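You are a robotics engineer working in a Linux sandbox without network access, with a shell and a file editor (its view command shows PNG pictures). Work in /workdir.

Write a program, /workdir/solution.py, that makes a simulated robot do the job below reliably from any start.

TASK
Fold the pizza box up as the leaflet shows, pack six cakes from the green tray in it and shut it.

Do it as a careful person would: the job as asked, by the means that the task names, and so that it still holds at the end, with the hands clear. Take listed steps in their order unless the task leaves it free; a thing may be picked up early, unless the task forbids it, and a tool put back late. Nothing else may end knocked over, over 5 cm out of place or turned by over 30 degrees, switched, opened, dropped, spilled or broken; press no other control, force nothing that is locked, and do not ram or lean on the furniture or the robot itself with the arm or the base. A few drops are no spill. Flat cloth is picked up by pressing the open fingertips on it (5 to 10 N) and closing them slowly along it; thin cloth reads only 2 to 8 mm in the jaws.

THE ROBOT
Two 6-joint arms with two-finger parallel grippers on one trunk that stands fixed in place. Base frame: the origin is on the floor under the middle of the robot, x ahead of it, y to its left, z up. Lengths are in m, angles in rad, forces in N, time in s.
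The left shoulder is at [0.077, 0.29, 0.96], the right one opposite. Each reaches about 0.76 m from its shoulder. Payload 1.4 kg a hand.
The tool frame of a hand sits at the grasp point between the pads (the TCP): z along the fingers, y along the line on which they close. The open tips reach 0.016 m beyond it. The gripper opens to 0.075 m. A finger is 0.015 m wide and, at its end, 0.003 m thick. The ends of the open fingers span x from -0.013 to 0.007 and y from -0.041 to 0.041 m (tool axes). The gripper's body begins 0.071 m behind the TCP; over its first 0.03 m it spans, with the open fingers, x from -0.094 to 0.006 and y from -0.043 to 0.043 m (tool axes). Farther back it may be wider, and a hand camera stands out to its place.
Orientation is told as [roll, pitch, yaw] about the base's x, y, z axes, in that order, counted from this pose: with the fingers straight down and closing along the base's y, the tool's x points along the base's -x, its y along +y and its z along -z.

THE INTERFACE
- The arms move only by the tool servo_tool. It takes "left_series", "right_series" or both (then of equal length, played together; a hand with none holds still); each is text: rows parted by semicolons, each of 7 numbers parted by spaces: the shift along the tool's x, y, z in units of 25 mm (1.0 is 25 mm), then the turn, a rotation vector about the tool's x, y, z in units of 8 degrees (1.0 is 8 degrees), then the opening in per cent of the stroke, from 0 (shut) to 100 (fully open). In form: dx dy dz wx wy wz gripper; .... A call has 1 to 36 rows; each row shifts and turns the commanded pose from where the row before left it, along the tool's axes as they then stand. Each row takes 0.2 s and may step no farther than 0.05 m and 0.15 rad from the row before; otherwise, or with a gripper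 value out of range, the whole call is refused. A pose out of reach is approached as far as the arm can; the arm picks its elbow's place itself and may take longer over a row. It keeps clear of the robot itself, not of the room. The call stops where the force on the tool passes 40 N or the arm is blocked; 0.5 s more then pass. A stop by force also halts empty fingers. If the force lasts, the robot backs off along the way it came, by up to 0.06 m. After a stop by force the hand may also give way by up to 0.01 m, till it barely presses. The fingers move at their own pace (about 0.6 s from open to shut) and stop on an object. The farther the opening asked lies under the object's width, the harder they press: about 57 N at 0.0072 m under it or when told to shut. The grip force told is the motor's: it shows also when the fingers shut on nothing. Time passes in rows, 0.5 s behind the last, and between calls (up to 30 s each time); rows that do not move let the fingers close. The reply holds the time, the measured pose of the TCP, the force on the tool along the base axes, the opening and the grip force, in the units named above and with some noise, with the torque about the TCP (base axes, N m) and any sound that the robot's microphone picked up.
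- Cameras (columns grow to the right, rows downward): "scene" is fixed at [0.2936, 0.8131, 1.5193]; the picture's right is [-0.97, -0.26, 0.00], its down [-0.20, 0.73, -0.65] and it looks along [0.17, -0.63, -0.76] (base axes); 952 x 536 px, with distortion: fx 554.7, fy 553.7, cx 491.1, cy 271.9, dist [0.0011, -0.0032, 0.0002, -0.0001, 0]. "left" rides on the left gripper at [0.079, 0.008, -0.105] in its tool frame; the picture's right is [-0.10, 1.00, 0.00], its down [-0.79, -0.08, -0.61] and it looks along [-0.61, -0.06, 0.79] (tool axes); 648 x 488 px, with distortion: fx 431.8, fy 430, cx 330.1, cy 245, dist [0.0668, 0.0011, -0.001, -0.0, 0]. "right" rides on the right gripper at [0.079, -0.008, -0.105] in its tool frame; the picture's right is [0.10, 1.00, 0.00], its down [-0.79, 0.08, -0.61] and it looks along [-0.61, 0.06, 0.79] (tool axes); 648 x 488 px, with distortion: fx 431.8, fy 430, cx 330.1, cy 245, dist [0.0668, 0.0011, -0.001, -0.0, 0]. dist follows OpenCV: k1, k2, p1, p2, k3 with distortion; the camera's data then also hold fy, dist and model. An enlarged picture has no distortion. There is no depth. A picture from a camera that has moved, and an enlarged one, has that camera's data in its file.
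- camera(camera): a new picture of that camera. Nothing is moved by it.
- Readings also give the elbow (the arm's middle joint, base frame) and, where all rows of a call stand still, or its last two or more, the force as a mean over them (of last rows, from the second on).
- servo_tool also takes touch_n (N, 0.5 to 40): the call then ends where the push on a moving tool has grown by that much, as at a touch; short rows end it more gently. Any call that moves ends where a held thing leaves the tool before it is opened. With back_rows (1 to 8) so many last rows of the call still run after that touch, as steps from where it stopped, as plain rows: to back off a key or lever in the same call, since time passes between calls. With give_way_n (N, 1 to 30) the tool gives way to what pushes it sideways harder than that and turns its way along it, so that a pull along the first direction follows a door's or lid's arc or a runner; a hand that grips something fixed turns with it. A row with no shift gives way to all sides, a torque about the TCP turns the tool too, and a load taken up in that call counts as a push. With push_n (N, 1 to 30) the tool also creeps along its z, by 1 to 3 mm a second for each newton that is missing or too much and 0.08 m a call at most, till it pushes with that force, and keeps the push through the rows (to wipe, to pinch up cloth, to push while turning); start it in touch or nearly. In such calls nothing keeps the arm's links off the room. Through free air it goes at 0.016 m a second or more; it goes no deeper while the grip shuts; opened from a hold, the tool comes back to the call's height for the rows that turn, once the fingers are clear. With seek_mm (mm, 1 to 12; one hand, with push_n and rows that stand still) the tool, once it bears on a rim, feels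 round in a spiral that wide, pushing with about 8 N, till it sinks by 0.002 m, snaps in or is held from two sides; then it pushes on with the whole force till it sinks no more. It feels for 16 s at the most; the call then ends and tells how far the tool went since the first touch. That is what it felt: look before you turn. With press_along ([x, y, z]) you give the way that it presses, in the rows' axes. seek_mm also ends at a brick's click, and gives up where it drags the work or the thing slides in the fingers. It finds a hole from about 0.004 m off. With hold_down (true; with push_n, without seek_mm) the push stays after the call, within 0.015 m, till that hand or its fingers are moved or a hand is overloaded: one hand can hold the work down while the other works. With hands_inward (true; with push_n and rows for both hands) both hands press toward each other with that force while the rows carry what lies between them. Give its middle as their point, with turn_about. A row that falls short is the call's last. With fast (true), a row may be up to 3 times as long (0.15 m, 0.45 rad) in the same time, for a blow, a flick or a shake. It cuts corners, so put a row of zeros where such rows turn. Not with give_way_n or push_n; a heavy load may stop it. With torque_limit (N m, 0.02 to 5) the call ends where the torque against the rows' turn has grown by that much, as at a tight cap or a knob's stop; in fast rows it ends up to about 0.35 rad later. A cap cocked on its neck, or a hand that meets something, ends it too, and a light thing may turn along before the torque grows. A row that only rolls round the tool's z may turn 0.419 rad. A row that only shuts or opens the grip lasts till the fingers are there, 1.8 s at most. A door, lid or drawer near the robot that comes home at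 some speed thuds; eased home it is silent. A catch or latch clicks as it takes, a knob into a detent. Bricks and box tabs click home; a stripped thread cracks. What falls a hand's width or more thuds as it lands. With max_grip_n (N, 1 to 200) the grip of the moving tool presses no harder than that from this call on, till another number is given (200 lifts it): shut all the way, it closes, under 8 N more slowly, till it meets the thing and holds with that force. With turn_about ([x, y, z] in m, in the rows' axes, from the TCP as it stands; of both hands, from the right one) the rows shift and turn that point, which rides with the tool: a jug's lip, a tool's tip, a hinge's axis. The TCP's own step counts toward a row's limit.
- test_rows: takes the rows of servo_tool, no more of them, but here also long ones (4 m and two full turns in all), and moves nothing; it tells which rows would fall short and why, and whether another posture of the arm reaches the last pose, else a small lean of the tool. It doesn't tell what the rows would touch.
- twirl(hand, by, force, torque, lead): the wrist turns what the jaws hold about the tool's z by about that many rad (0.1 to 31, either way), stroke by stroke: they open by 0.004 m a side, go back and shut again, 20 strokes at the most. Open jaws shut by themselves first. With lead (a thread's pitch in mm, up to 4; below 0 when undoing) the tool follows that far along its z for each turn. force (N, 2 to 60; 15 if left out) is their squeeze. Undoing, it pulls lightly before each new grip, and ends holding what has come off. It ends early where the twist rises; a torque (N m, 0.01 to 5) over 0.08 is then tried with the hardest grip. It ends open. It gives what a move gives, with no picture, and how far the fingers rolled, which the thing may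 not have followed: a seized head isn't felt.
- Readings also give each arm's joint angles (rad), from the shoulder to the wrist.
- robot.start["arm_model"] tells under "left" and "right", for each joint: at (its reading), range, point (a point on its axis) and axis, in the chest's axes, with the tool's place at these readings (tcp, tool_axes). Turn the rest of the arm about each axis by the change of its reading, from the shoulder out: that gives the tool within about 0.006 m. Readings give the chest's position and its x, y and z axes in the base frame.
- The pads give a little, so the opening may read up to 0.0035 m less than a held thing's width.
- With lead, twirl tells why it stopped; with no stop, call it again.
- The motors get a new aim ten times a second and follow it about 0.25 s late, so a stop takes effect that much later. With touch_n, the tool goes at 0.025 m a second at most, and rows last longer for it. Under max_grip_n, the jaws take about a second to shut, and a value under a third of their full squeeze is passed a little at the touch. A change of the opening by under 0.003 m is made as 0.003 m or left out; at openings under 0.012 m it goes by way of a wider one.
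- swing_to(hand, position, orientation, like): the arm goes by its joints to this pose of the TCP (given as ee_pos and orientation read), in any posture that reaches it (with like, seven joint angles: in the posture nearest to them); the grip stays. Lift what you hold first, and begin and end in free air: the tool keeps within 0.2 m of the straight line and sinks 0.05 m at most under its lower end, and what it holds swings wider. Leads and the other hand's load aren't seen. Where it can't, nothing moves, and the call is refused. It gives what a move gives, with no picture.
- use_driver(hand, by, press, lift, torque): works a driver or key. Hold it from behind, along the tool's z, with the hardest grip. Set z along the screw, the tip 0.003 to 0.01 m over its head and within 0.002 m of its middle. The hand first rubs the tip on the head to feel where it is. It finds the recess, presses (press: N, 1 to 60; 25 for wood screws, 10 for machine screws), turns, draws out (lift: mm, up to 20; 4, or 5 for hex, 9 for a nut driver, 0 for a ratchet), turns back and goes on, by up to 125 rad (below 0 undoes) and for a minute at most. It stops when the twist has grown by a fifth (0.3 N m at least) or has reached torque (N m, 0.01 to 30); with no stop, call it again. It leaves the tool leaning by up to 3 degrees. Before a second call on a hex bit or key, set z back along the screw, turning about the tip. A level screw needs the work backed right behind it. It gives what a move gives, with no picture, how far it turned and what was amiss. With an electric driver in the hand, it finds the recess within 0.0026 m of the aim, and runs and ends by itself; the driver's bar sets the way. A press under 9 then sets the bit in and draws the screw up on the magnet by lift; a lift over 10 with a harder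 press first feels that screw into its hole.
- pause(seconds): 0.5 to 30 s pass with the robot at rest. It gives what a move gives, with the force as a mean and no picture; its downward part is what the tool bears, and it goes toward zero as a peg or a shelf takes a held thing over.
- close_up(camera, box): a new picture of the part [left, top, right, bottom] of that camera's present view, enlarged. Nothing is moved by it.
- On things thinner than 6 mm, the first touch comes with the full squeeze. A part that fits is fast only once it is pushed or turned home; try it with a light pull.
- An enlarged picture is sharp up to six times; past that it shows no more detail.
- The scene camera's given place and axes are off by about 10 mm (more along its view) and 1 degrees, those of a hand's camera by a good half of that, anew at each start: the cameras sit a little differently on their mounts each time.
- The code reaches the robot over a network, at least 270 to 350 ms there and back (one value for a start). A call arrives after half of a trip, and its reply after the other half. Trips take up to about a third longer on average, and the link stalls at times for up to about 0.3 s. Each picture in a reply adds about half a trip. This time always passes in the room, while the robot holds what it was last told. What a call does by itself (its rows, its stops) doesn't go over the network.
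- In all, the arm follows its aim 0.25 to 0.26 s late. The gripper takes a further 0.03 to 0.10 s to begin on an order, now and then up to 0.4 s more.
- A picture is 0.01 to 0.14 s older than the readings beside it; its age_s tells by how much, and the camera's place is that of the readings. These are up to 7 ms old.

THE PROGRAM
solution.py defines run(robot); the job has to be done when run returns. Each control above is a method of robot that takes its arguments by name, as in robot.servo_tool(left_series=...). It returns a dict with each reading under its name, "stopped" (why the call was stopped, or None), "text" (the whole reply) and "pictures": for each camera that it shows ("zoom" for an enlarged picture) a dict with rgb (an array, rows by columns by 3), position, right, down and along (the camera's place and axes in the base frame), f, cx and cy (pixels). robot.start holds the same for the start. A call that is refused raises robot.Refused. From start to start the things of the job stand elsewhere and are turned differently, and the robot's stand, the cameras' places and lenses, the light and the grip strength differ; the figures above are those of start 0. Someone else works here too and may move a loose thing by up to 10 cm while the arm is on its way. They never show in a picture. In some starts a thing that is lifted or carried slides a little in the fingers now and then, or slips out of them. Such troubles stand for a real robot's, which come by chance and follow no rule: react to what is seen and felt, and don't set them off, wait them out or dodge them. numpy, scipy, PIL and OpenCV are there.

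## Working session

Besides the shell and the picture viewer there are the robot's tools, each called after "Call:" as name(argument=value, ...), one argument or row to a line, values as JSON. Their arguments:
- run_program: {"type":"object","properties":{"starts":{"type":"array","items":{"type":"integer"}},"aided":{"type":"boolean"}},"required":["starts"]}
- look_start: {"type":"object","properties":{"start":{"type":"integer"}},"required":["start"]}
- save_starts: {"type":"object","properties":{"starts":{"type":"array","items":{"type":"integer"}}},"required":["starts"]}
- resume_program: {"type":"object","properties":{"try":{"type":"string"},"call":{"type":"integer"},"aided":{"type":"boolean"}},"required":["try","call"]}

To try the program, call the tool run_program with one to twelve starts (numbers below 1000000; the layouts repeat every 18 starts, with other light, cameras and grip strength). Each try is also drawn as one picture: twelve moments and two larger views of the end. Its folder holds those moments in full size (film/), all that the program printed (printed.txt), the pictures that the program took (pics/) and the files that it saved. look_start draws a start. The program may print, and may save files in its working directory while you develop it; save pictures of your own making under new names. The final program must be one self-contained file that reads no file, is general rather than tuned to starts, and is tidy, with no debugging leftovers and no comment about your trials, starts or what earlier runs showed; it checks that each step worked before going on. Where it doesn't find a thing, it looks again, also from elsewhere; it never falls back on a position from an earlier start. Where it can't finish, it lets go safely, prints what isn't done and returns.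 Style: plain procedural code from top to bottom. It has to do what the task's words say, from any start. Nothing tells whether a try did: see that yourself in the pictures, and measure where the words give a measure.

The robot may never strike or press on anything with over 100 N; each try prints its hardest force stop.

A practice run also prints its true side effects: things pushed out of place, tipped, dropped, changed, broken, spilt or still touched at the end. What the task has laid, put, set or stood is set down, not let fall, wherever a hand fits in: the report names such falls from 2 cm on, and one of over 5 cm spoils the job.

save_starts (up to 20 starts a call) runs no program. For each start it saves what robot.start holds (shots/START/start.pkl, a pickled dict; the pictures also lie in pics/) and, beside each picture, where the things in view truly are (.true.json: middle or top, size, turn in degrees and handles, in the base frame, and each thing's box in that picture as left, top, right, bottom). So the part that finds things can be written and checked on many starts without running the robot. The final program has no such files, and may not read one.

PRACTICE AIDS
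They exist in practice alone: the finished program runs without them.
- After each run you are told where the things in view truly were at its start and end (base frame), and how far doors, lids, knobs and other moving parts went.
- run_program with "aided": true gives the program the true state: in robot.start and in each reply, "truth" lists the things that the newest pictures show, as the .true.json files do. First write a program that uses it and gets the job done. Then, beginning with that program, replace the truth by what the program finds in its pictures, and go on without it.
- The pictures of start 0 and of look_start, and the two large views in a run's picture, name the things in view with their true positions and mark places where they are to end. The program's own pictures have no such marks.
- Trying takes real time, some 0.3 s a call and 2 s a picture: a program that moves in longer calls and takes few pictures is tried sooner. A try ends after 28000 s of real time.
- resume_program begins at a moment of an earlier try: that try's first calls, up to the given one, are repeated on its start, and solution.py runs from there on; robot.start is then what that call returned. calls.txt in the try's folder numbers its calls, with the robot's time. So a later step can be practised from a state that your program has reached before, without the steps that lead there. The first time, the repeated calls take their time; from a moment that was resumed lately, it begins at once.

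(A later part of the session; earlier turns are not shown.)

```bash
cd /workdir && for k in 1 9 14; do echo "#### $k"; awk '/=== folding the front wall try 0/{p=1} /rolling over the front wall try 2/{p=0} p' runs/076_start$k/dbg.txt | cut -c1-170 | grep -v '^  look'; done
```

```text
#### 1
=== folding the front wall try 0 t=721 call 274 real 702 cpu 55
plan 0.37 left ['near', 0.055, 1.0, -30.0] room39/175 m0.28 | hold [  0 -99] lean40 m0.10 apart92 card13 F-14
grip t=742 box 413,220,18/0 FW=0 NBE=-16 NS=81 FFE=84 | [-108   57   30] d[-2  2 -2] r[0 1 1] F[1 0 0] g2
tipped t=746 box 420,201,18/41 FW=41 BW=-2 | [-107    3  115] d[-1  0  3] r[0 0 1] F[-1  4 -1] g2
locate ('front wall',) [0.91]
  seen [413. 227.  19.] err [6.6 2.1 1. ] FW 8/8 FFE 77/83 FBE 0/-10 NBE 0/-25
=== folding the front wall try 0 t=766 call 292 real 747 cpu 58
plan 0.39 right [0.0, 1.0, 36.0] room112/76 m0.22 | hold [-40  25] lean21 m0.78 apart70 card15 F-18
table [114   0] F[0 4] t=786 box 413,220,18/0 FW=3 BW=0
reached 93 F2 [-6 98] F[4 0] t=792 box 414,220,18/0 IW=6 WT=7 FW=88 NFE=89 FFE=89
off [89 66] F[-3 -1] t=794 IW=1 WT=1 FW=44 NFE=83 FFE=84
locate ('front wall',) [0.88]
  seen [414. 228.  19.] err [6.9 2.7 0.9] FW 44/44 FFE 77/84 FBE 0/-10 NBE 0/-25
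=== rolling over the front wall try 0 t=810 call 309 real 790 cpu 62
plan 0.38 right [-0.03, 1.0, 36.0] room65/152 m0.31 | hold [ 0 20] lean30 m0.78 apart70 card15 F-18
roll 30 [38 95] F[2 2] t=832 FW=70 FS=81 NFE=85
roll 30 [ -2 101] F[ 4 -1] t=834 IW=4 WT=5 FW=90 NFE=90
roll 30 [-18  98] F[5 1] t=836 IW=11 WT=13 FW=92 NFE=105 FFE=104
roll 30 [-34  88] F[5 5] t=837 IW=13 WT=35 NFE=107 FFE=106
roll 30 [-44  72] F[3 5] t=839 IW=16 WT=56
roll 30 [10 91] F[-2  0] t=840 IW=6 WT=34 NFE=86 FW=71
roll 30 [-22  79] F[4 3] t=842 IW=7 WT=41 NFE=96 FW=91 FFE=96
roll 37 [-26  70] F[3 8] t=844 IW=14 WT=53 NFE=100 FFE=100
roll 55 [-26  60] F[ 0 13] t=846 WT=46 IW=47 NFE=98 FFE=98
roll 54 [-26  57] F[ 0 12] t=848 WT=48 IW=50 FS=83 NS=83
roll 42 [-34  19] F[-2  3] t=850 NFE=89 IW=91 FW=88 WT=54 NS=86 FS=86 FFE=89
  >> stopped in row 4 (right hand): the held thing left the tool; the commanded pose is now the measured one
roll 26 [-23  15] F[-1  0] t=853 box 415,221,18/0 IW=106
  >> stopped in row 4 (right hand): the held thing left the tool; the commanded pose is now the measured one
roll 15 [-13  12] F[-1 -1] t=857 FW=90 IW=119 NS=88 FS=88
shut t=866 box 415,221,19/0 IW=121 WT=58 | [-32 -78  16] d[-2  0 -3] r[0 0 0] F[3 3 0] g8
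plan 0.00 right [] room74/158 m0.71 | hold [ 70 -77] lean30 m0.30 apart67 card19 F-18
slipped clicks 0 t=879 IW=100 WT=72
slipped clicks 0 t=883 box 414,220,19/0 IW=109 WT=70
slipped clicks 0 t=887 box 414,218,20/0 
slipped clicks 0 t=891 box 414,219,20/0 
locate ('front wall',) [0.71 0.64 0.59 0.8 ]
  seen [427. 221.  22.] err [16.1  3.7  0.8] FW 53/52 NS 81/88 FFE 90/84 FBE 0/-10 NBE 0/-26
=== rolling over the front wall try 1 t=915 call 354 real 910 cpu 74
AGAIN rolling over the front wall
plan 0.38 right [-0.03, 1.0, 36.0] room83/166 m0.33 | hold [ 0 20] lean30 m0.74 apart71 card15 F-18
roll 30 [25 95] F[2 0] t=939 box 418,212,21/0 IW=72 WT=39 FS=84 FW=52 NFE=86 FFE=84
roll 30 [-12 102] F[2 0] t=941 
roll 30 [-34  90] F[1 1] t=942 
roll 30 [-39  64] F[3 1] t=944 IW=73
roll 30 [-39  54] F[1 5] t=946 IW=77 FS=86
roll 30 [ 9 90] F[-1 -1] t=948 IW=72 FW=48 FS=84
roll 30 [-21  63] F[1 0] t=949 
roll 36 [-19  44] F[3 4] t=951 IW=78 NFE=83 WT=42 FW=36 FFE=79
roll 55 [-7 11] F[2 2] t=952 IW=75 FW=12
roll 55 [-4  5] F[-1  4] t=955 FW=28 WT=39 IW=71
roll 42 [-1  6] F[ 5 10] t=956 NFE=81 FW=34 WT=49 IW=68
roll 28 [ 6 14] F[ 3 13] t=958 NFE=75 WT=46 FW=45 IW=39 FS=82
roll 25 [ 9 16] F[ 1 14] t=961 WT=43 FW=47 IW=36
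shut t=968 NFE=73 | [ -53 -103   21] d[-23 -25   2] r[-4  6  0] F[-3 -3 12] g24
plan 0.00 right [] room103/141 m0.52 | hold [ 70 -77] lean30 m0.28 apart50 card16 F-18
slipped clicks 0 t=987 box 429,230,18/2 WT=54 FW=37 IW=30 NFE=68 FS=85 NS=72
slipped clicks 0 t=991 box 430,232,18/2 WT=43 IW=39 NS=75
slipped clicks 0 t=995 box 430,232,17/2 WT=40 FFE=88 FW=39 IW=30 NFE=74 FS=92
slipped clicks 0 t=998 FW=37 NFE=75 NS=77
locate ('front wall',) [0.82 0.79 0.78 0.78]
  seen [423. 241.  17.] err [1.  1.5 0. ] FW 24/36 WT 78/39 IW 99/30 FFE 90/84 NFE 90/75 FBE 0/-10 NBE 0/-26
#### 9
=== folding the front wall try 0 t=688 call 266 real 675 cpu 62
plan 0.40 left ['near', 0.055, 1.0, -15.0] room37/154 m0.30 | hold [  0 -99] lean40 m0.28 apart58 card13 F-15
grip t=708 box 396,214,7/0 FW=-0 NS=79 FFE=78 | [-107   62   27] d[ 0  7 -4] r[0 0 0] F[0 0 1] g2
tipped t=712 box 399,195,7/41 FW=41 | [-107    9  116] d[1 6 5] r[ 0  0 -1] F[-1  4  0] g2
locate ('front wall',) [0.96]
  seen [398. 216.   7.] err [ 3.1 -3.  -0. ] FW 10/9 FBE 0/-8 NBE 0/-12
=== folding the front wall try 0 t=732 call 284 real 717 cpu 65
plan 0.39 right [-0.02, 1.0, 30.0] room68/133 m0.26 | hold [15 25] lean15 m0.88 apart52 card17 F-18
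table [116   1] F[2 7] t=752 box 397,215,7/0 FW=3 BW=0
reached 92 F2 [-5 97] F[3 1] t=759 IW=6 WT=7 FW=88 FS=73 NFE=89 FFE=89
off [89 67] F[-2 -1] t=762 IW=1 WT=1 FW=44 NFE=83
locate ('front wall',) [0.96]
  seen [396. 218.   7.] err [ 1.4 -1.4 -0.1] FW 44/44 FBE 0/-8 NBE 0/-12
=== rolling over the front wall try 0 t=777 call 301 real 761 cpu 70
plan 0.38 right [-0.03, 1.0, 36.0] room34/133 m0.25 | hold [ 0 40] lean30 m0.85 apart71 card15 F-18
roll 30 [38 92] F[2 0] t=799 FW=71 NFE=84
roll 30 [-1 99] F[4 0] t=801 IW=4 WT=5 NFE=91 FW=91
roll 29 [-18  95] F[2 2] t=803 IW=10 WT=13 FW=95 NFE=116
roll 30 [-33  86] F[6 3] t=804 IW=13 WT=31 NFE=122 NS=76
roll 30 [-43  73] F[1 6] t=806 WT=51 FW=96
roll 30 [12 91] F[-2  0] t=808 IW=3 WT=28 NFE=85 FW=75
roll 30 [-22  82] F[4 2] t=809 IW=5 WT=37 NFE=103 FW=93 FS=75
roll 37 [-24  69] F[5 7] t=811 IW=9 WT=50 NFE=111
roll 54 [-24  65] F[-1 12] t=813 WT=56 IW=11 FW=95 NFE=116 FS=77 NS=78
roll 57 [-24  64] F[ 1 16] t=814 WT=58
roll 41 [-24  61] F[ 6 18] t=816 WT=60 NFE=118 FS=79
roll 27 [-23  60] F[ 6 18] t=818 WT=63 NS=80
roll 15 [-23  60] F[ 3 16] t=819 WT=64 NFE=120
shut t=827 WT=67 IW=9 NFE=118 FFE=118 FS=81 | [-12 -66  63] d[18 12 44] r[ 3 -6 -1] F[-2 -2  8] g4
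plan 0.00 right [] room36/184 m0.66 | hold [ 70 -77] lean30 m0.52 apart51 card17 F-18
slipped clicks 0 t=844 WT=72 IW=5 FW=93 NS=82
slipped clicks 0 t=847 WT=74 FS=83
slipped clicks 0 t=851 WT=76 FFE=119 NFE=120 NS=84
slipped clicks 0 t=855 WT=78 FS=84
locate ('front wall',) [0.72 0.76 0.72 0.76]
  seen [381. 239.   2.] err [  8.8 -31.3   1.5] FW 94/54 WT 1/44 FS 72/79 FFE 90/80 NFE 90/83 FBE 0/-8 NBE 0/-12
=== rolling over the front wall try 1 t=872 call 343 real 881 cpu 82
AGAIN rolling over the front wall
plan 0.38 right [0.0, 1.0, 48.0] room30/154 m0.20 | hold [50 40] lean15 m0.84 apart58 card15 F-18
shut t=907 box 375,267,0/0 FW=13 FS=79 FFE=78 NFE=83 | [  0 -98  20] d[  0 -20   1] r[-5  0 -1] F[-4 -6  3] g4
plan 0.00 right [] room42/166 m0.37 | hold [ 70 -77] lean33 m0.20 apart61 card16 F-18
slipped clicks 0 t=923 box 374,276,1/0 WT=67 FFE=81 FS=90
slipped clicks 0 t=927 box 375,278,0/1 WT=68 FW=9
slipped clicks 0 t=931 box 376,279,0/1 FW=6
slipped clicks 0 t=935 box 376,279,-1/1 
  >> right hand out of reach, approached as far as the arm can: row 5 (row 5: the arm would meet the other arm; short by 0.013 m and 0.087 rad)
locate ('front wall',) [0.78 0.73 0.74 0.79]
  seen [375. 244.  -1.] err [  0.4 -42.9  -0.6] FW 89/27 WT 36/46 IW 69/2 FS 72/79 FFE 90/77 NFE 90/83 FBE 0/-8 NBE 0/-12
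#### 14
=== folding the front wall try 0 t=667 call 253 real 644 cpu 59
plan 0.38 left ['near', 0.055, 1.0, -30.0] room39/60 m0.37 | hold [  0 -99] lean40 m0.20 apart106 card13 F-14
grip t=688 NBE=-8 FFE=83 | [-106   56   28] d[-2  1 -4] r[0 0 0] F[1 1 0] g2
tipped t=692 box 396,212,12/41 FW=41 BW=-2 | [-105    4  113] d[-1  2  1] r[1 0 0] F[-1  4 -1] g2
locate ('front wall',) [0.9]
  seen [390. 238.  13.] err [3.2 0.6 0.9] FW 8/8 FBE 0/-17 NBE 0/-8
=== folding the front wall try 0 t=711 call 271 real 690 cpu 62
plan 0.39 right [-0.02, 1.0, 30.0] room73/60 m0.22 | hold [-40  25] lean21 m0.67 apart61 card15 F-18
table [116   0] F[-1  5] t=731 box 392,232,12/0 FW=2 BW=0
reached 92 F2 [-5 98] F[5 0] t=737 IW=6 WT=7 NS=83 FW=88 NFE=89 FFE=89
off [91 67] F[-3  1] t=740 IW=1 WT=1 FW=43 NFE=83 FFE=83
locate ('front wall',) [0.9]
  seen [386. 240.  13.] err [-1.3  3.   0.5] FW 44/43 FBE 0/-17 NBE 0/-8
=== rolling over the front wall try 0 t=754 call 288 real 732 cpu 66
plan 0.38 right [-0.03, 1.0, 36.0] room27/121 m0.27 | hold [ 0 20] lean30 m0.86 apart69 card15 F-18
roll 30 [38 93] F[2 0] t=776 FW=70 NFE=86 FS=83
roll 29 [-1 99] F[4 0] t=778 IW=4 WT=4 NFE=90 FW=90
roll 29 [-16  96] F[5 2] t=780 IW=12 WT=14 NFE=99 FFE=101
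roll 29 [-33  86] F[5 3] t=781 IW=13 WT=35 NFE=103 FW=92 FFE=106
roll 30 [-39  66] F[4 6] t=783 WT=60 FFE=104
roll 30 [15 88] F[-3  0] t=784 IW=3 WT=33 NFE=86 FW=69
roll 30 [-18  78] F[1 2] t=786 IW=4 WT=42 NFE=94 FW=90
roll 37 [-27  66] F[3 6] t=788 IW=11 WT=59 NFE=100 FW=91 FFE=100
roll 55 [-28  56] F[-2 10] t=789 WT=64 IW=28 FS=85 NS=85
roll 55 [-28  52] F[-1  9] t=791 NFE=98 IW=37 FFE=96
roll 42 [-32  17] F[0 4] t=793 NFE=90 IW=49 FW=88 WT=97 NS=90 FS=90 FFE=90
roll 26 [-22  13] F[-2  6] t=794 IW=62
roll 17 [-14  14] F[-1  5] t=796 IW=94 FW=90 WT=74 NS=89
shut t=804 box 392,232,13/0 IW=110 WT=70 FS=88 | [-32 -78  16] d[-2  0 -3] r[0 0 0] F[1 1 0] g8
plan 0.00 right [] room36/36 m0.69 | hold [ 45 -77] lean21 m0.28 apart73 card16 F-18
slipped clicks 0 t=820 box 392,231,13/0 IW=108
slipped clicks 0 t=824 box 392,230,13/0 IW=102
slipped clicks 0 t=828 box 393,231,13/0 IW=106
slipped clicks 0 t=832 box 394,231,13/0 IW=101
locate ('front wall',) [0.78 0.63 0.68 0.85]
  seen [398. 221.  13.] err [ 5.8 -2.4  0.3] FW 57/52 WT 40/51 IW 73/65 FFE 90/83 NFE 90/84 FBE 0/-17 NBE 0/-8
=== rolling over the front wall try 1 t=852 call 331 real 855 cpu 78
AGAIN rolling over the front wall
plan 0.39 right [-0.03, 1.0, 30.0] room50/117 m0.22 | hold [ 0 40] lean30 m0.84 apart75 card15 F-18
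roll 30 [20 97] F[3 0] t=876 box 397,218,13/0 WT=51 IW=65 FW=52 NFE=84 NS=86
roll 30 [-11 103] F[ 4 -1] t=878 
roll 30 [-32  92] F[-1  0] t=880 
roll 30 [-38  67] F[3 1] t=881 
roll 30 [-37  54] F[5 5] t=883 
roll 30 [11 89] F[-2 -1] t=885 IW=61 WT=48 NFE=83 FW=44 NS=85
roll 30 [-20  66] F[ 4 -1] t=886 
roll 37 [-22  46] F[1 1] t=888 NFE=80 IW=66 WT=53 FW=35
roll 55 [-7 13] F[-3  0] t=890 FW=40
roll 55 [-10   6] F[-3  2] t=891 
roll 42 [-10   5] F[-1  3] t=893 FW=47 WT=46 IW=53 NS=83 FS=86
roll 36 [-7  6] F[0 8] t=895 NFE=81 FW=49 WT=42 IW=50
roll 35 [-5  9] F[0 6] t=896 WT=41 IW=47
shut t=904 box 397,217,13/0 NFE=74 FW=39 WT=51 IW=45 NS=79 | [-39 -99  18] d[ -9 -21  -1] r[-4  4  2] F[ 4 -2  5] g35
plan 0.00 right [] room46/51 m0.83 | hold [ 70 -77] lean15 m0.45 apart49 card20 F-18
slipped clicks 0 t=920 box 405,230,9/2 FFE=83 NFE=68 WT=48 FW=37 IW=43 NS=75
slipped clicks 0 t=924 box 405,231,9/2 
slipped clicks 0 t=927 box 405,231,8/2 
slipped clicks 0 t=930 
locate ('front wall',) [0.69 0.59 0.63 0.72]
  seen [421. 230.   6.] err [14.6 -2.1  1.7] FW 44/41 WT 30/41 IW 61/52 NS 86/70 FFE 90/82 NFE 90/67 FBE 0/-17 NBE 0/-8
```

```bash
cd /workdir && for r in 076_start0 076_start8 076_start13 074_start6; do echo "#### $r"; awk '/=== rolling over the front wall try 0/{p=1} /=== folding the far back ear try 0/{p=0} p' runs/$r/dbg.txt | cut -c1-170 | grep -v '^  look'; done
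```

```text
#### 076_start0
=== rolling over the front wall try 0 t=878 call 336 real 909 cpu 75
plan 0.39 right [0.0, 1.0, 42.0] room42/155 m0.28 | hold [50 40] lean15 m0.86 apart57 card18 F-18
roll 30 [38 93] F[2 0] t=900 FW=71 NFE=87 FFE=80
roll 30 [ 0 99] F[1 0] t=902 IW=4 WT=4 FW=90 NFE=90 FFE=92
roll 30 [-15  95] F[6 1] t=904 IW=12 WT=14 FW=92 NFE=108 FFE=98
roll 30 [-30  85] F[2 3] t=905 IW=13 WT=33 FS=67 NFE=114 FFE=106
roll 30 [-37  66] F[5 6] t=907 WT=59 FS=77 NFE=111 FFE=116
roll 30 [12 87] F[-3  0] t=908 IW=3 WT=34 FW=72 NFE=87 FFE=85
roll 30 [-21  79] F[2 4] t=910 IW=5 WT=41 FW=90 FS=79 NFE=93 FFE=96
roll 36 [-28  63] F[4 6] t=912 IW=12 WT=63 FS=84 NFE=100 FFE=101
roll 54 [-28  55] F[-2  9] t=914 IW=32 FS=85
roll 54 [-28  52] F[ 0 10] t=916 IW=36 NFE=97 FFE=100
roll 41 [-33  23] F[1 4] t=917 IW=72 FW=88 WT=68 NFE=89 FS=87 FFE=89
roll 26 [-21  19] F[-1  6] t=919 IW=91 FW=90 WT=65 NFE=92 FFE=92
roll 15 [-10  18] F[-1  4] t=921 IW=104 WT=66
shut t=928 IW=117 WT=63 NFE=90 FFE=90 | [ -2 -81  21] d[-2 -3  2] r[-1  0  0] F[0 0 3] g8
plan 0.00 right [] room51/123 m0.56 | hold [ 70 -77] lean33 m0.17 apart77 card12 F-18
slipped clicks 0 t=944 box 395,219,7/0 IW=95 WT=74 FS=88
  >> heard: click, click
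slipped clicks 2 t=948 IW=99 WT=80
locate ('front wall',) [0.87]
  seen [382. 227.   8.] err [ 4.4 -1.8  0.8] FW 88/90 WT 63/80 IW 108/99 FS 66/89 FBE 0/-9 NBE 0/-24
=== folding the near back ear try 0 t=965 call 374 real 1013 cpu 85
plan 0.40 left ['near back ear', 0.0, 156.0, 0.0] room25/94 m0.44 | hold [-40 -77] lean40 m0.45 apart92 card15 F-15
grip t=990 box 393,219,8/0 NBE=0 | [-104  116   26] d[-1  2 -1] r[ 0  0 -1] F[1 1 2] g2
peak t=995 box 392,221,8/0 NBE=157 | [-87  38  27] d[ 1 -7 -1] r[-1  0  0] F[ 2 -6  0] g2 | [-41 -78  51] d[-2  0 -4] r[0 0 0] F[ 1  1 14] g0
locate ('near back ear',) [0.91]
  seen [383. 234.   9.] err [7.8 1.5 1.2] WT 63/80 IW 108/100 FS 66/89 FBE 0/-9 NBE 95/94
#### 076_start8
=== rolling over the front wall try 0 t=867 call 321 real 879 cpu 66
plan 0.38 right [-0.03, 1.0, 48.0] room39/98 m0.24 | hold [ 0 40] lean15 m0.97 apart53 card19 F-18
roll 30 [35 96] F[2 0] t=891 NFE=86 FW=72 FFE=85
roll 30 [ -3 102] F[5 0] t=892 IW=5 WT=6 NFE=91 FW=91 FFE=91
roll 30 [-20  98] F[4 4] t=894 IW=13 WT=15 NFE=108 FW=93 NS=80 FFE=106
roll 30 [-36  85] F[6 5] t=896 WT=38
roll 30 [-33  69] F[3 6] t=898 WT=57 FFE=109
roll 30 [12 85] F[-3 -1] t=899 IW=3 WT=32 NFE=86 FW=72 FFE=86
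roll 30 [-21  78] F[4 4] t=901 IW=5 WT=43 NFE=98 FW=91 FFE=97
roll 36 [-27  72] F[3 7] t=903 IW=15 WT=49 NFE=99 FS=81 FFE=99
roll 54 [-32  60] F[0 9] t=905 WT=45 IW=46 NFE=98 NS=82 FFE=98
roll 55 [-42  40] F[-4  6] t=906 NFE=93 IW=79 WT=39 FS=83 FFE=93
  >> stopped in row 4 (right hand): the held thing left the tool; the commanded pose is now the measured one
roll 43 [-35  26] F[0 5] t=911 box 398,294,20/0 NFE=89 IW=96 FW=88 WT=42 NS=85 FS=85 FFE=89
  >> stopped in row 4 (right hand): the held thing left the tool; the commanded pose is now the measured one
roll 26 [-25  16] F[2 3] t=915 box 399,295,20/0 IW=110 WT=48 NS=87 FS=87
roll 14 [-13  11] F[-3  0] t=917 FW=90 IW=121 WT=52
shut t=926 WT=58 | [-34 -78  16] d[-4  0 -3] r[0 1 0] F[-1  0  3] g9
plan 0.00 right [] room61/40 m0.29 | hold [ 45 -77] lean21 m0.29 apart58 card11 F-18
slipped clicks 0 t=943 WT=71 IW=101 NS=88 FS=88
  >> heard: click, click
slipped clicks 2 t=952 WT=81 IW=98
locate ('front wall',) [0.84]
  seen [405. 294.  21.] err [ 8.5 -0.   0.6] FW 88/90 WT 75/81 FS 77/89 FBE 0/-11 NBE 0/-18
=== folding the near back ear try 0 t=969 call 361 real 999 cpu 76
plan 0.39 left ['near back ear', 12.0, 156.0, 0.0] room24/94 m0.46 | hold [-80 -77] lean48 m0.40 apart101 card17 F-13
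grip t=991 NBE=11 | [-99 116  29] d[-4  3  2] r[0 1 0] F[-3  0  2] g2
peak t=996 box 397,297,21/0 NBE=156 | [-94  45  29] d[-5 -1  1] r[-1  2  0] F[ 2 -3  0] g2 | [-85 -74  52] d[-4  2 -3] r[0 0 0] F[-2  0 15] g0
locate ('near back ear',) [0.87]
  seen [403. 297.  22.] err [8.5 0.7 1.2] WT 75/81 FS 77/89 FBE 0/-11 NBE 95/93
#### 076_start13
=== rolling over the front wall try 0 t=793 call 297 real 801 cpu 65
plan 0.38 right [0.0, 1.0, 42.0] room32/118 m0.30 | hold [ 0 40] lean30 m0.83 apart71 card15 F-18
roll 30 [40 90] F[3 0] t=816 WT=3 FW=74 NFE=87 FFE=85
roll 30 [ 3 98] F[4 0] t=818 IW=6 WT=8 FW=91 NFE=91 FFE=91
roll 30 [-11  93] F[8 2] t=820 IW=13 WT=16 FW=93 NFE=112 FFE=102 NS=82
roll 30 [-27  81] F[6 3] t=821 WT=38
roll 30 [-35  63] F[4 5] t=823 WT=62 NFE=106 FFE=107 FS=82
roll 30 [10 90] F[-3  0] t=825 IW=4 WT=38 FW=76 NFE=87 FFE=87
roll 30 [-20  78] F[5 2] t=826 IW=6 WT=46 FW=91 NFE=95 FFE=96
roll 36 [-28  62] F[5 6] t=828 IW=15 WT=60 NFE=99 FFE=99
roll 54 [-25  41] F[-3  5] t=830 WT=67 IW=50 NFE=94 FFE=94 NS=86 FS=86
roll 55 [-26   5] F[-3  0] t=832 FW=88 IW=54 WT=88 NFE=90 FFE=90 NS=89 FS=89
roll 42 [-25   2] F[2 3] t=834 box 390,223,8/0 
  >> stopped in row 4 (right hand): the held thing left the tool; the commanded pose is now the measured one
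roll 26 [-12   3] F[0 3] t=837 IW=71 FW=90 WT=89
  >> stopped in row 4 (right hand): the held thing left the tool; the commanded pose is now the measured one
roll 15 [0 3] F[2 1] t=841 box 390,224,9/0 IW=104 WT=70
shut t=850 box 391,224,9/0 IW=110 | [-30 -88  13] d[  0 -10  -6] r[-2  0 -1] F[ 1 -1 -1] g9
plan 0.00 right [] room18/218 m0.67 | hold [ 70 -77] lean15 m0.52 apart57 card19 F-18
  >> heard: click, click
slipped clicks 2 t=866 box 390,226,8/0 IW=92 WT=88
locate ('front wall',) [0.86]
  seen [390. 222.   8.] err [ 6.6 -0.5 -0.5] FW 88/89 WT 75/88 IW 100/91 FBE 0/-12 NBE 0/-23
=== folding the near back ear try 0 t=886 call 336 real 920 cpu 75
plan 0.41 left ['near back ear', 0.0, 156.0, 0.0] room17/80 m0.41 | hold [-80 -77] lean33 m0.29 apart86 card15 F-16
grip t=910 NBE=-1 | [-105  116   26] d[-3  2  0] r[1 1 0] F[-2  1  4] g2
peak t=915 box 390,227,8/0 NBE=155 | [-88  41  26] d[-1 -5  0] r[-1  0  0] F[ 2 -5 -2] g2 | [-84 -82  52] d[-3 -3 -3] r[0 1 0] F[ 1  0 18] g0
locate ('near back ear',) [0.88]
  seen [390. 225.   8.] err [ 6.5  0.7 -0.3] WT 75/88 IW 100/91 FBE 0/-12 NBE 96/93
#### 074_start6
=== rolling over the front wall try 0 t=693 call 270 real 584 cpu 46
plan right [-0.03, 1.0, 30.0] m0.27 | hold [ 0 40] lean30 m0.76 apart72 card15 F-18
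roll 30 [39 86] F[2 1] t=714 WT=3 FW=70 NFE=86
roll 30 [ 0 91] F[4 0] t=716 IW=4 WT=5 NFE=90 FW=90
roll 30 [-14  88] F[4 4] t=717 IW=12 WT=14 NFE=108 FW=92 FS=81
roll 30 [-30  75] F[6 3] t=719 WT=44
roll 30 [-36  64] F[5 7] t=720 IW=14 WT=61
roll 30 [10 84] F[-1 -1] t=722 IW=3 WT=37 NFE=86 FW=72 FS=82
roll 30 [-16  71] F[3 2] t=724 IW=5 WT=46 NFE=96 FW=91
roll 37 [-23  64] F[5 8] t=725 WT=58 IW=11 NFE=100
roll 55 [-23  57] F[-1 12] t=727 IW=34 FS=84
roll 54 [-22  54] F[-1 14] t=729 WT=60 IW=37
roll 42 [-25   4] F[2 4] t=731 NFE=90 FW=89 IW=62 WT=97 NS=90 FS=90 FFE=90
roll 28 [-22   4] F[-1  6] t=732 box 379,221,16/0 IW=68 WT=93
  >> stopped in row 4 (right hand): the held thing left the tool; the commanded pose is now the measured one
roll 15 [-7  5] F[-2  1] t=736 box 380,221,16/0 IW=107 WT=70 NS=88 FS=88
shut 9.0 [-4  5] F[-2  0] t=738 FW=90 IW=111
plan right [] m0.54 | hold [ 70 -77] lean30 m0.35 apart59 card21 F-18
  >> heard: click, click
slipped clicks 2 t=752 box 380,222,16/0 IW=92 WT=89
locate ('front wall',) [0.86]
  seen [403. 221.  16.] err [ 4.9  2.7 -0.4] FW 87/89 FBE 0/-13 NBE 0/-9
=== folding the near back ear try 0 t=771 call 306 real 655 cpu 52
taken (0.06, -1, 40) t=789 box 379,228,16/0  | [ 64 -75  26] d[ 4  3 -1] r[0 0 0] F[-3 -3  0] g9
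moved to [440. 116.   0.] t=793 box 415,128,1/1  | [ 60 -73  23] d[ 0  5 -4] r[1 0 1] F[1 1 6] g9
plan left [0.0, 156.0, 0.0, 12.0] m0.22 | hold [ 60 -78] lean40 m0.77 apart19 card-6 F-8
locate () [0.81]
  seen [439. 120.   2.] err [ 5.9 -3.1  0.9] FBE 0/-13 NBE 0/-9
grip t=808 box 416,127,1/1 NBE=-1 | [-105  116   25] d[-2  2 -1] r[ 1 -1 -1] F[ 2 -2  0] g2
peak t=813 box 410,119,0/1 NBE=152 IW=94 WT=86 | [-93  39  25] d[-5 -6 -2] r[-1  0  1] F[ 2 -2 -3] g2 | [ 49 -90  14] d[ -9  -5 -13] r[ 0  2 -1] F[-2  0  6] g9
locate ('near back ear',) [0.85]
  seen [439. 124.   3.] err [ 7.1  3.1 -0.3] WT 90/85 FBE 0/-13 NBE 96/91
```

```bash
cd /workdir && for r in 076_start0 076_start8; do echo "#### $r"; awk '/=== folding the far back ear try 0/{p=1} /=== packing the cakes/{p=0} p' runs/$r/dbg.txt | cut -c1-190 | grep -v '^  look' | head -48; done
```

```text
#### 076_start0
=== folding the far back ear try 0 t=1030 call 397 real 1105 cpu 88
plan 0.38 left ['far back ear', -12.0, 156.0, 0.0] room129/33 m0.09 | hold [-80 -77] lean15 m0.32 apart72 card20 F-18
grip t=1054 box 401,222,4/0 FBE=7 | [110 117  29] d[-2 -5  4] r[-1  1 -1] F[-6  0  1] g7
peak t=1059 box 408,224,2/1 FBE=152 | [91 16 37] d[ -4 -23   5] r[-6  1  0] F[ 1 -2  2] g4 | [-77 -71  51] d[ 4  6 -4] r[ 1 -1  0] F[ 0 -2 21] g0
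locate ('far back ear',) [0.87]
  seen [403. 235.   3.] err [11.4 -0.2  0.6] WT 63/80 IW 108/99 FS 66/89 FBE 109/91
=== bring [420. 122.   6.] 0.086 -> 0.004 try 0 t=1095 call 420 real 1197 cpu 91
taken (-0.06, -1, 20) t=1112 box 407,233,3/0 IW=101 NBE=94 | [-57 -73  29] d[3 5 2] r[0 0 0] F[-1  0  1] g9
moved to [420. 122.   6.] t=1116 box 426,124,6/1  | [-57 -72  28] d[3 6 1] r[1 0 0] F[3 4 8] g9
locate () [0.86]
  seen [418. 133.   6.] err [ 9.2 -0.6  0.4] WT 63/78 IW 108/101 FS 66/89 FBE 109/90
=== raising the lid try 0 t=1131 call 435 real 1226 cpu 92
plan 0.34 left [0.015, -1.0, -6.0, 1.0] room112/37 m0.16 | hold [-40  20] lean40 m1.04 apart80 card9 F-10
table [210   2] F[0 7] t=1151 box 426,124,6/0 WT=78
edge [196   1] F[6 0] t=1153 
carried [ 93 174] F[1 1] t=1158 LF=3 BW=7 L=54
freed [212  32] F[0 1] t=1161 LF=1 BW=0 L=13
swept [-68 171] F[ 2 -1] t=1167 BW=10 L=102
grasped 2.2 [-18 136] F[-1  1] t=1172 box 426,125,6/0 L=95 BW=4
lid t=1177 box 426,126,6/0 L=44 BW=68 | [ 12  49 175] d[-3 -4  0] r[0 0 0] F[-2  3 -4] g2 | [-45  25   0] d[-7  3 -3] r[1 1 1] F[ 0 -5 17] g0
locate ('back wall', 'lid') [0.9]
  seen [414. 136.   7.] err [10.7  3.6  1.2] WT 63/78 IW 108/101 BW 27/27 L 51/51 FS 66/89 FBE 109/90
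=== folding the near wing try 0 t=1208 call 463 real 1314 cpu 97
taken (-0.06, -1, 10) t=1227 box 418,129,8/0 IW=104 WT=76 | [-60 -77  25] d[ 0  1 -2] r[-3  2  1] F[-1 -3  5] g9
moved to [440. 142.  30.] t=1231 box 447,137,31/0 IW=106 WT=74 | [-58 -75  22] d[ 2  3 -5] r[-1  3  0] F[-4  0  8] g8
plan 0.24 left [12.0, 157.0, 36.342, 20.0] room43/140 m0.48 | hold [-60 -78] lean10 m0.24 apart106 card-5 F-8
locate () [0.9]
  seen [438. 150.  31.] err [ 7.7  2.4 -0.4] WT 63/74 FS 66/89 FBE 109/90
grip t=1244 NW=11 | [-124  143  143] d[ 0 -1  1] r[0 0 0] F[0 0 0] g2
peak t=1249 box 448,137,30/0 NW=156 LF=-11 L=33 | [-74 170 138] d[-1  0  2] r[ 0  0 -1] F[-2  0 -1] g2 | [-58 -82  23] d[ 3  3 -4] r[-1  3  0] F[3 1 8] g8
locate ('back wall', 'lid', 'near wing') [0.9]
  seen [437. 150.  31.] err [5.5 2.  1. ] WT 63/73 BW 32/31 L 38/39 FS 66/89 FBE 109/90 NW 95/93
=== folding the far wing try 0 t=1289 call 492 real 1435 cpu 105
taken (-0.06, -1, 10) t=1308 box 444,140,31/0 IW=108 WT=72 LF=-1 NW=93 | [-60 -79  21] d[ 0 -1 -6] r[-1  3  0] F[2 0 2] g9
moved to [380. 152.  60.] t=1312 box 389,136,60/0 IW=110 WT=70 | [-63 -77  21] d[-3  1 -6] r[0 4 1] F[-1  0  4] g8
plan 0.25 left [0.0, 157.0, 38.333, -20.0] room84/169 m0.28 | hold [-60 -78] lean10 m0.19 apart115 card-5 F-8
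locate () [0.84]
  seen [378. 144.  60.] err [ 5.6 -1.6  0.5] WT 63/70 FS 66/89 FBE 109/90
grip t=1326 box 389,137,60/0  | [125 166 139] d[ 0  1 -1] r[0 0 0] F[0 2 2] g2
peak t=1331 box 390,139,58/0 FW=154 LF=-10 L=37 | [ 73 155 144] d[0 0 0] r[-2  1  2] F[ 0 -2 -1] g2 | [-54 -73  20] d[-3  2 -7] r[ 1  4 -1] F[0 0 6] g8
  >> right hand out of reach, approached as far as the arm can: row 9 (row 9: joint 4 at its end (1 is at the shoulder); short by 0.012 m and 0.017 rad)
locate ('back wall', 'lid', 'far wing') [0.76]
  seen [391. 119.  61.] err [-0.9  2.6  1.4] WT 63/70 IW 108/68 BW 26/30 L 45/46 FS 66/84 FBE 109/90 FW 90/92
=== folding the lid flap try 0 t=1369 call 521 real 1528 cpu 114
taken (-0.06, -1, 30) t=1387 box 370,163,61/0 NFE=82 LF=-1 IW=48 WT=32 FW=12 NS=77 FFE=75 | [-53 -78  29] d[7 0 2] r[-1 -2  0] F[-2  1  1] g2
TROUBLE the front wall is not in the fingers
locate ('back wall', 'lid', 'lid flap') [0.72]
  seen [365. 147.  62.] err [-2.2  0.2  1.5] FW 88/52 WT 63/45 IW 108/68 BW 28/33 L 56/49 LF 106/-1 FS 66/84 NS 88/77 NFE 90/82 FBE 109/89
#### 076_start8
=== folding the far back ear try 0 t=1032 call 384 real 1079 cpu 78
plan 0.39 left ['far back ear', -12.0, 156.0, 0.0] room68/107 m0.17 | hold [-80 -77] lean28 m0.25 apart91 card20 F-14
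grip t=1056 box 390,319,10/9 FBE=12 FW=2 BW=2 | [115 120  30] d[ 8 -2  4] r[ 0 -2 -1] F[-3  0  0] g2
peak t=1061 box 394,326,11/9 FBE=161 NBE=93 | [97 43 33] d[8 5 2] r[ 1 -2 -4] F[1 1 2] g2 | [-106  -97    6] d[-23 -20 -49] r[-5  5  0] F[-1  0  6] g0
locate ('far back ear',) [0.75]
  seen [403. 316.  13.] err [12.3 -9.8  2. ] WT 75/80 FS 77/88 FBE 94/97
=== bring [420. 170.   6.] 0.136 -> 0.028 try 0 t=1097 call 407 real 1173 cpu 81
taken (-0.06, -1, 40) t=1114 box 394,319,12/1 IW=100 BW=-1 FBE=97 | [-57 -78  29] d[3 0 2] r[0 0 0] F[-3 -2  1] g9
moved to [420. 170.   6.] t=1118 box 410,176,6/1  | [-59 -78  27] d[1 0 0] r[1 0 1] F[ 1  2 10] g9
locate () [0.81]
  seen [413. 172.   6.] err [ 5.8 -2.6  0.3] FS 77/89
=== raising the lid try 0 t=1135 call 422 real 1209 cpu 82
plan 0.35 left [-0.045, -1.0, -6.0, 1.0] room42/81 m0.33 | hold [-40  20] lean31 m0.28 apart65 card9 F-13
table [203   0] F[-1  6] t=1156 box 410,176,6/0 WT=79
edge [195   0] F[7 2] t=1158 
carried [ 92 177] F[2 2] t=1164 LF=3 BW=3 L=59
freed [209  29] F[-1  2] t=1167 LF=1 BW=0 L=13
swept [-70 173] F[ 2 -1] t=1173 BW=11 L=103
grasped 2.0 [-18 136] F[1 1] t=1178 box 410,177,6/0 L=95 BW=4
lid t=1183 L=40 BW=72 | [-45  49 174] d[ 0 -3  1] r[0 1 0] F[-3  4 -5] g2 | [-41  19  -3] d[-5 -1 -6] r[0 1 0] F[-2 -5 20] g0
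locate ('back wall', 'lid') [0.92]
  seen [413. 180.   7.] err [8.7 4.3 0.7] BW 29/29 L 53/53 FS 77/89
=== folding the near wing try 0 t=1216 call 450 real 1296 cpu 86
taken (-0.06, -1, 30) t=1235 box 408,187,7/1 IW=104 WT=76 | [-57 -73  26] d[ 3  5 -1] r[-2  1  0] F[-1 -2  3] g9
moved to [440. 210.  45.] t=1240 box 443,211,44/0  | [-56 -81  20] d[ 4 -3 -7] r[-2  2 -1] F[2 0 8] g9
plan 0.23 left [0.0, 157.0, 38.264, 20.0] room43/149 m0.38 | hold [-60 -78] lean30 m0.38 apart93 card-4 F-8
locate () [0.91]
  seen [444. 207.  44.] err [ 3.6 -2.8  0.3] FS 77/89
grip t=1257  | [-125  143  143] d[-1  0 -1] r[0 0 0] F[ 0 -1  1] g2
peak t=1262 box 440,211,45/0 NW=153 LF=-10 L=37 | [-75 162 139] d[-2 -1 -1] r[-1  0 -2] F[ 1 -1  0] g2 | [-55 -77  19] d[ 4 -1 -8] r[-2  2  0] F[ 0 -1  7] g9
locate ('back wall', 'lid', 'near wing') [0.88]
  seen [447. 213.  45.] err [ 8.3  2.  -0. ] BW 29/32 L 44/40 FS 77/89 NW 93/92
=== folding the far wing try 0 t=1303 call 479 real 1427 cpu 95
taken (-0.06, -1, 30) t=1323 box 441,212,45/0 WT=74 IW=106 LF=-1 NW=92 | [-54 -77  29] d[6 1 2] r[-2  1  0] F[-3  0  1] g9
moved to [440. 190.  60.] t=1326 box 437,189,59/0 L=41 | [-56 -80  26] d[ 4 -2 -1] r[-1  2  0] F[4 0 9] g9
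plan 0.24 left [-12.0, 157.0, 44.336, -20.0] room131/170 m0.22 | hold [-60 -78] lean30 m0.29 apart153 card-4 F-8
locate () [0.86]
  seen [439. 185.  59.] err [ 4.6 -3.5  0.4] IW 101/107 FS 77/89
grip t=1342 FW=0 | [124 161 142] d[0 0 3] r[0 1 0] F[-2  1  0] g2
peak t=1347 box 437,188,59/0 FW=155 LF=-14 | [ 74 155 144] d[1 4 2] r[0 1 2] F[ 1 -1  0] g2 | [-49 -79  26] d[ 4 -2 -1] r[-1  2  0] F[ 1  0 10] g9
locate ('back wall', 'lid', 'far wing') [0.84]
  seen [439. 183.  59.] err [ 7.6 -0.3  0. ] IW 101/107 BW 30/32 L 43/42 FS 77/89 FW 89/93
=== folding the lid flap try 0 t=1385 call 507 real 1521 cpu 104
taken (-0.06, -1, 40) t=1404 box 439,180,59/0 LF=-1 | [-60 -81  24] d[ 0 -3 -3] r[-1  1  0] F[-2  1  0] g9
moved to [440. 184.  15.] t=1409 box 437,184,15/0  | [-60 -80  24] d[ 0 -2 -3] r[-1  1  0] F[-1 -3  9] g9
plan 0.21 left [0.0, 118.0, 14.875, 20.0] room126/49 m0.24 | hold [-60 -78] lean40 m0.92 apart89 card-5 F-8
locate () [0.95]
  seen [447. 177.  15.] err [12.3 -6.5  0.3] IW 101/108 FS 77/89
```

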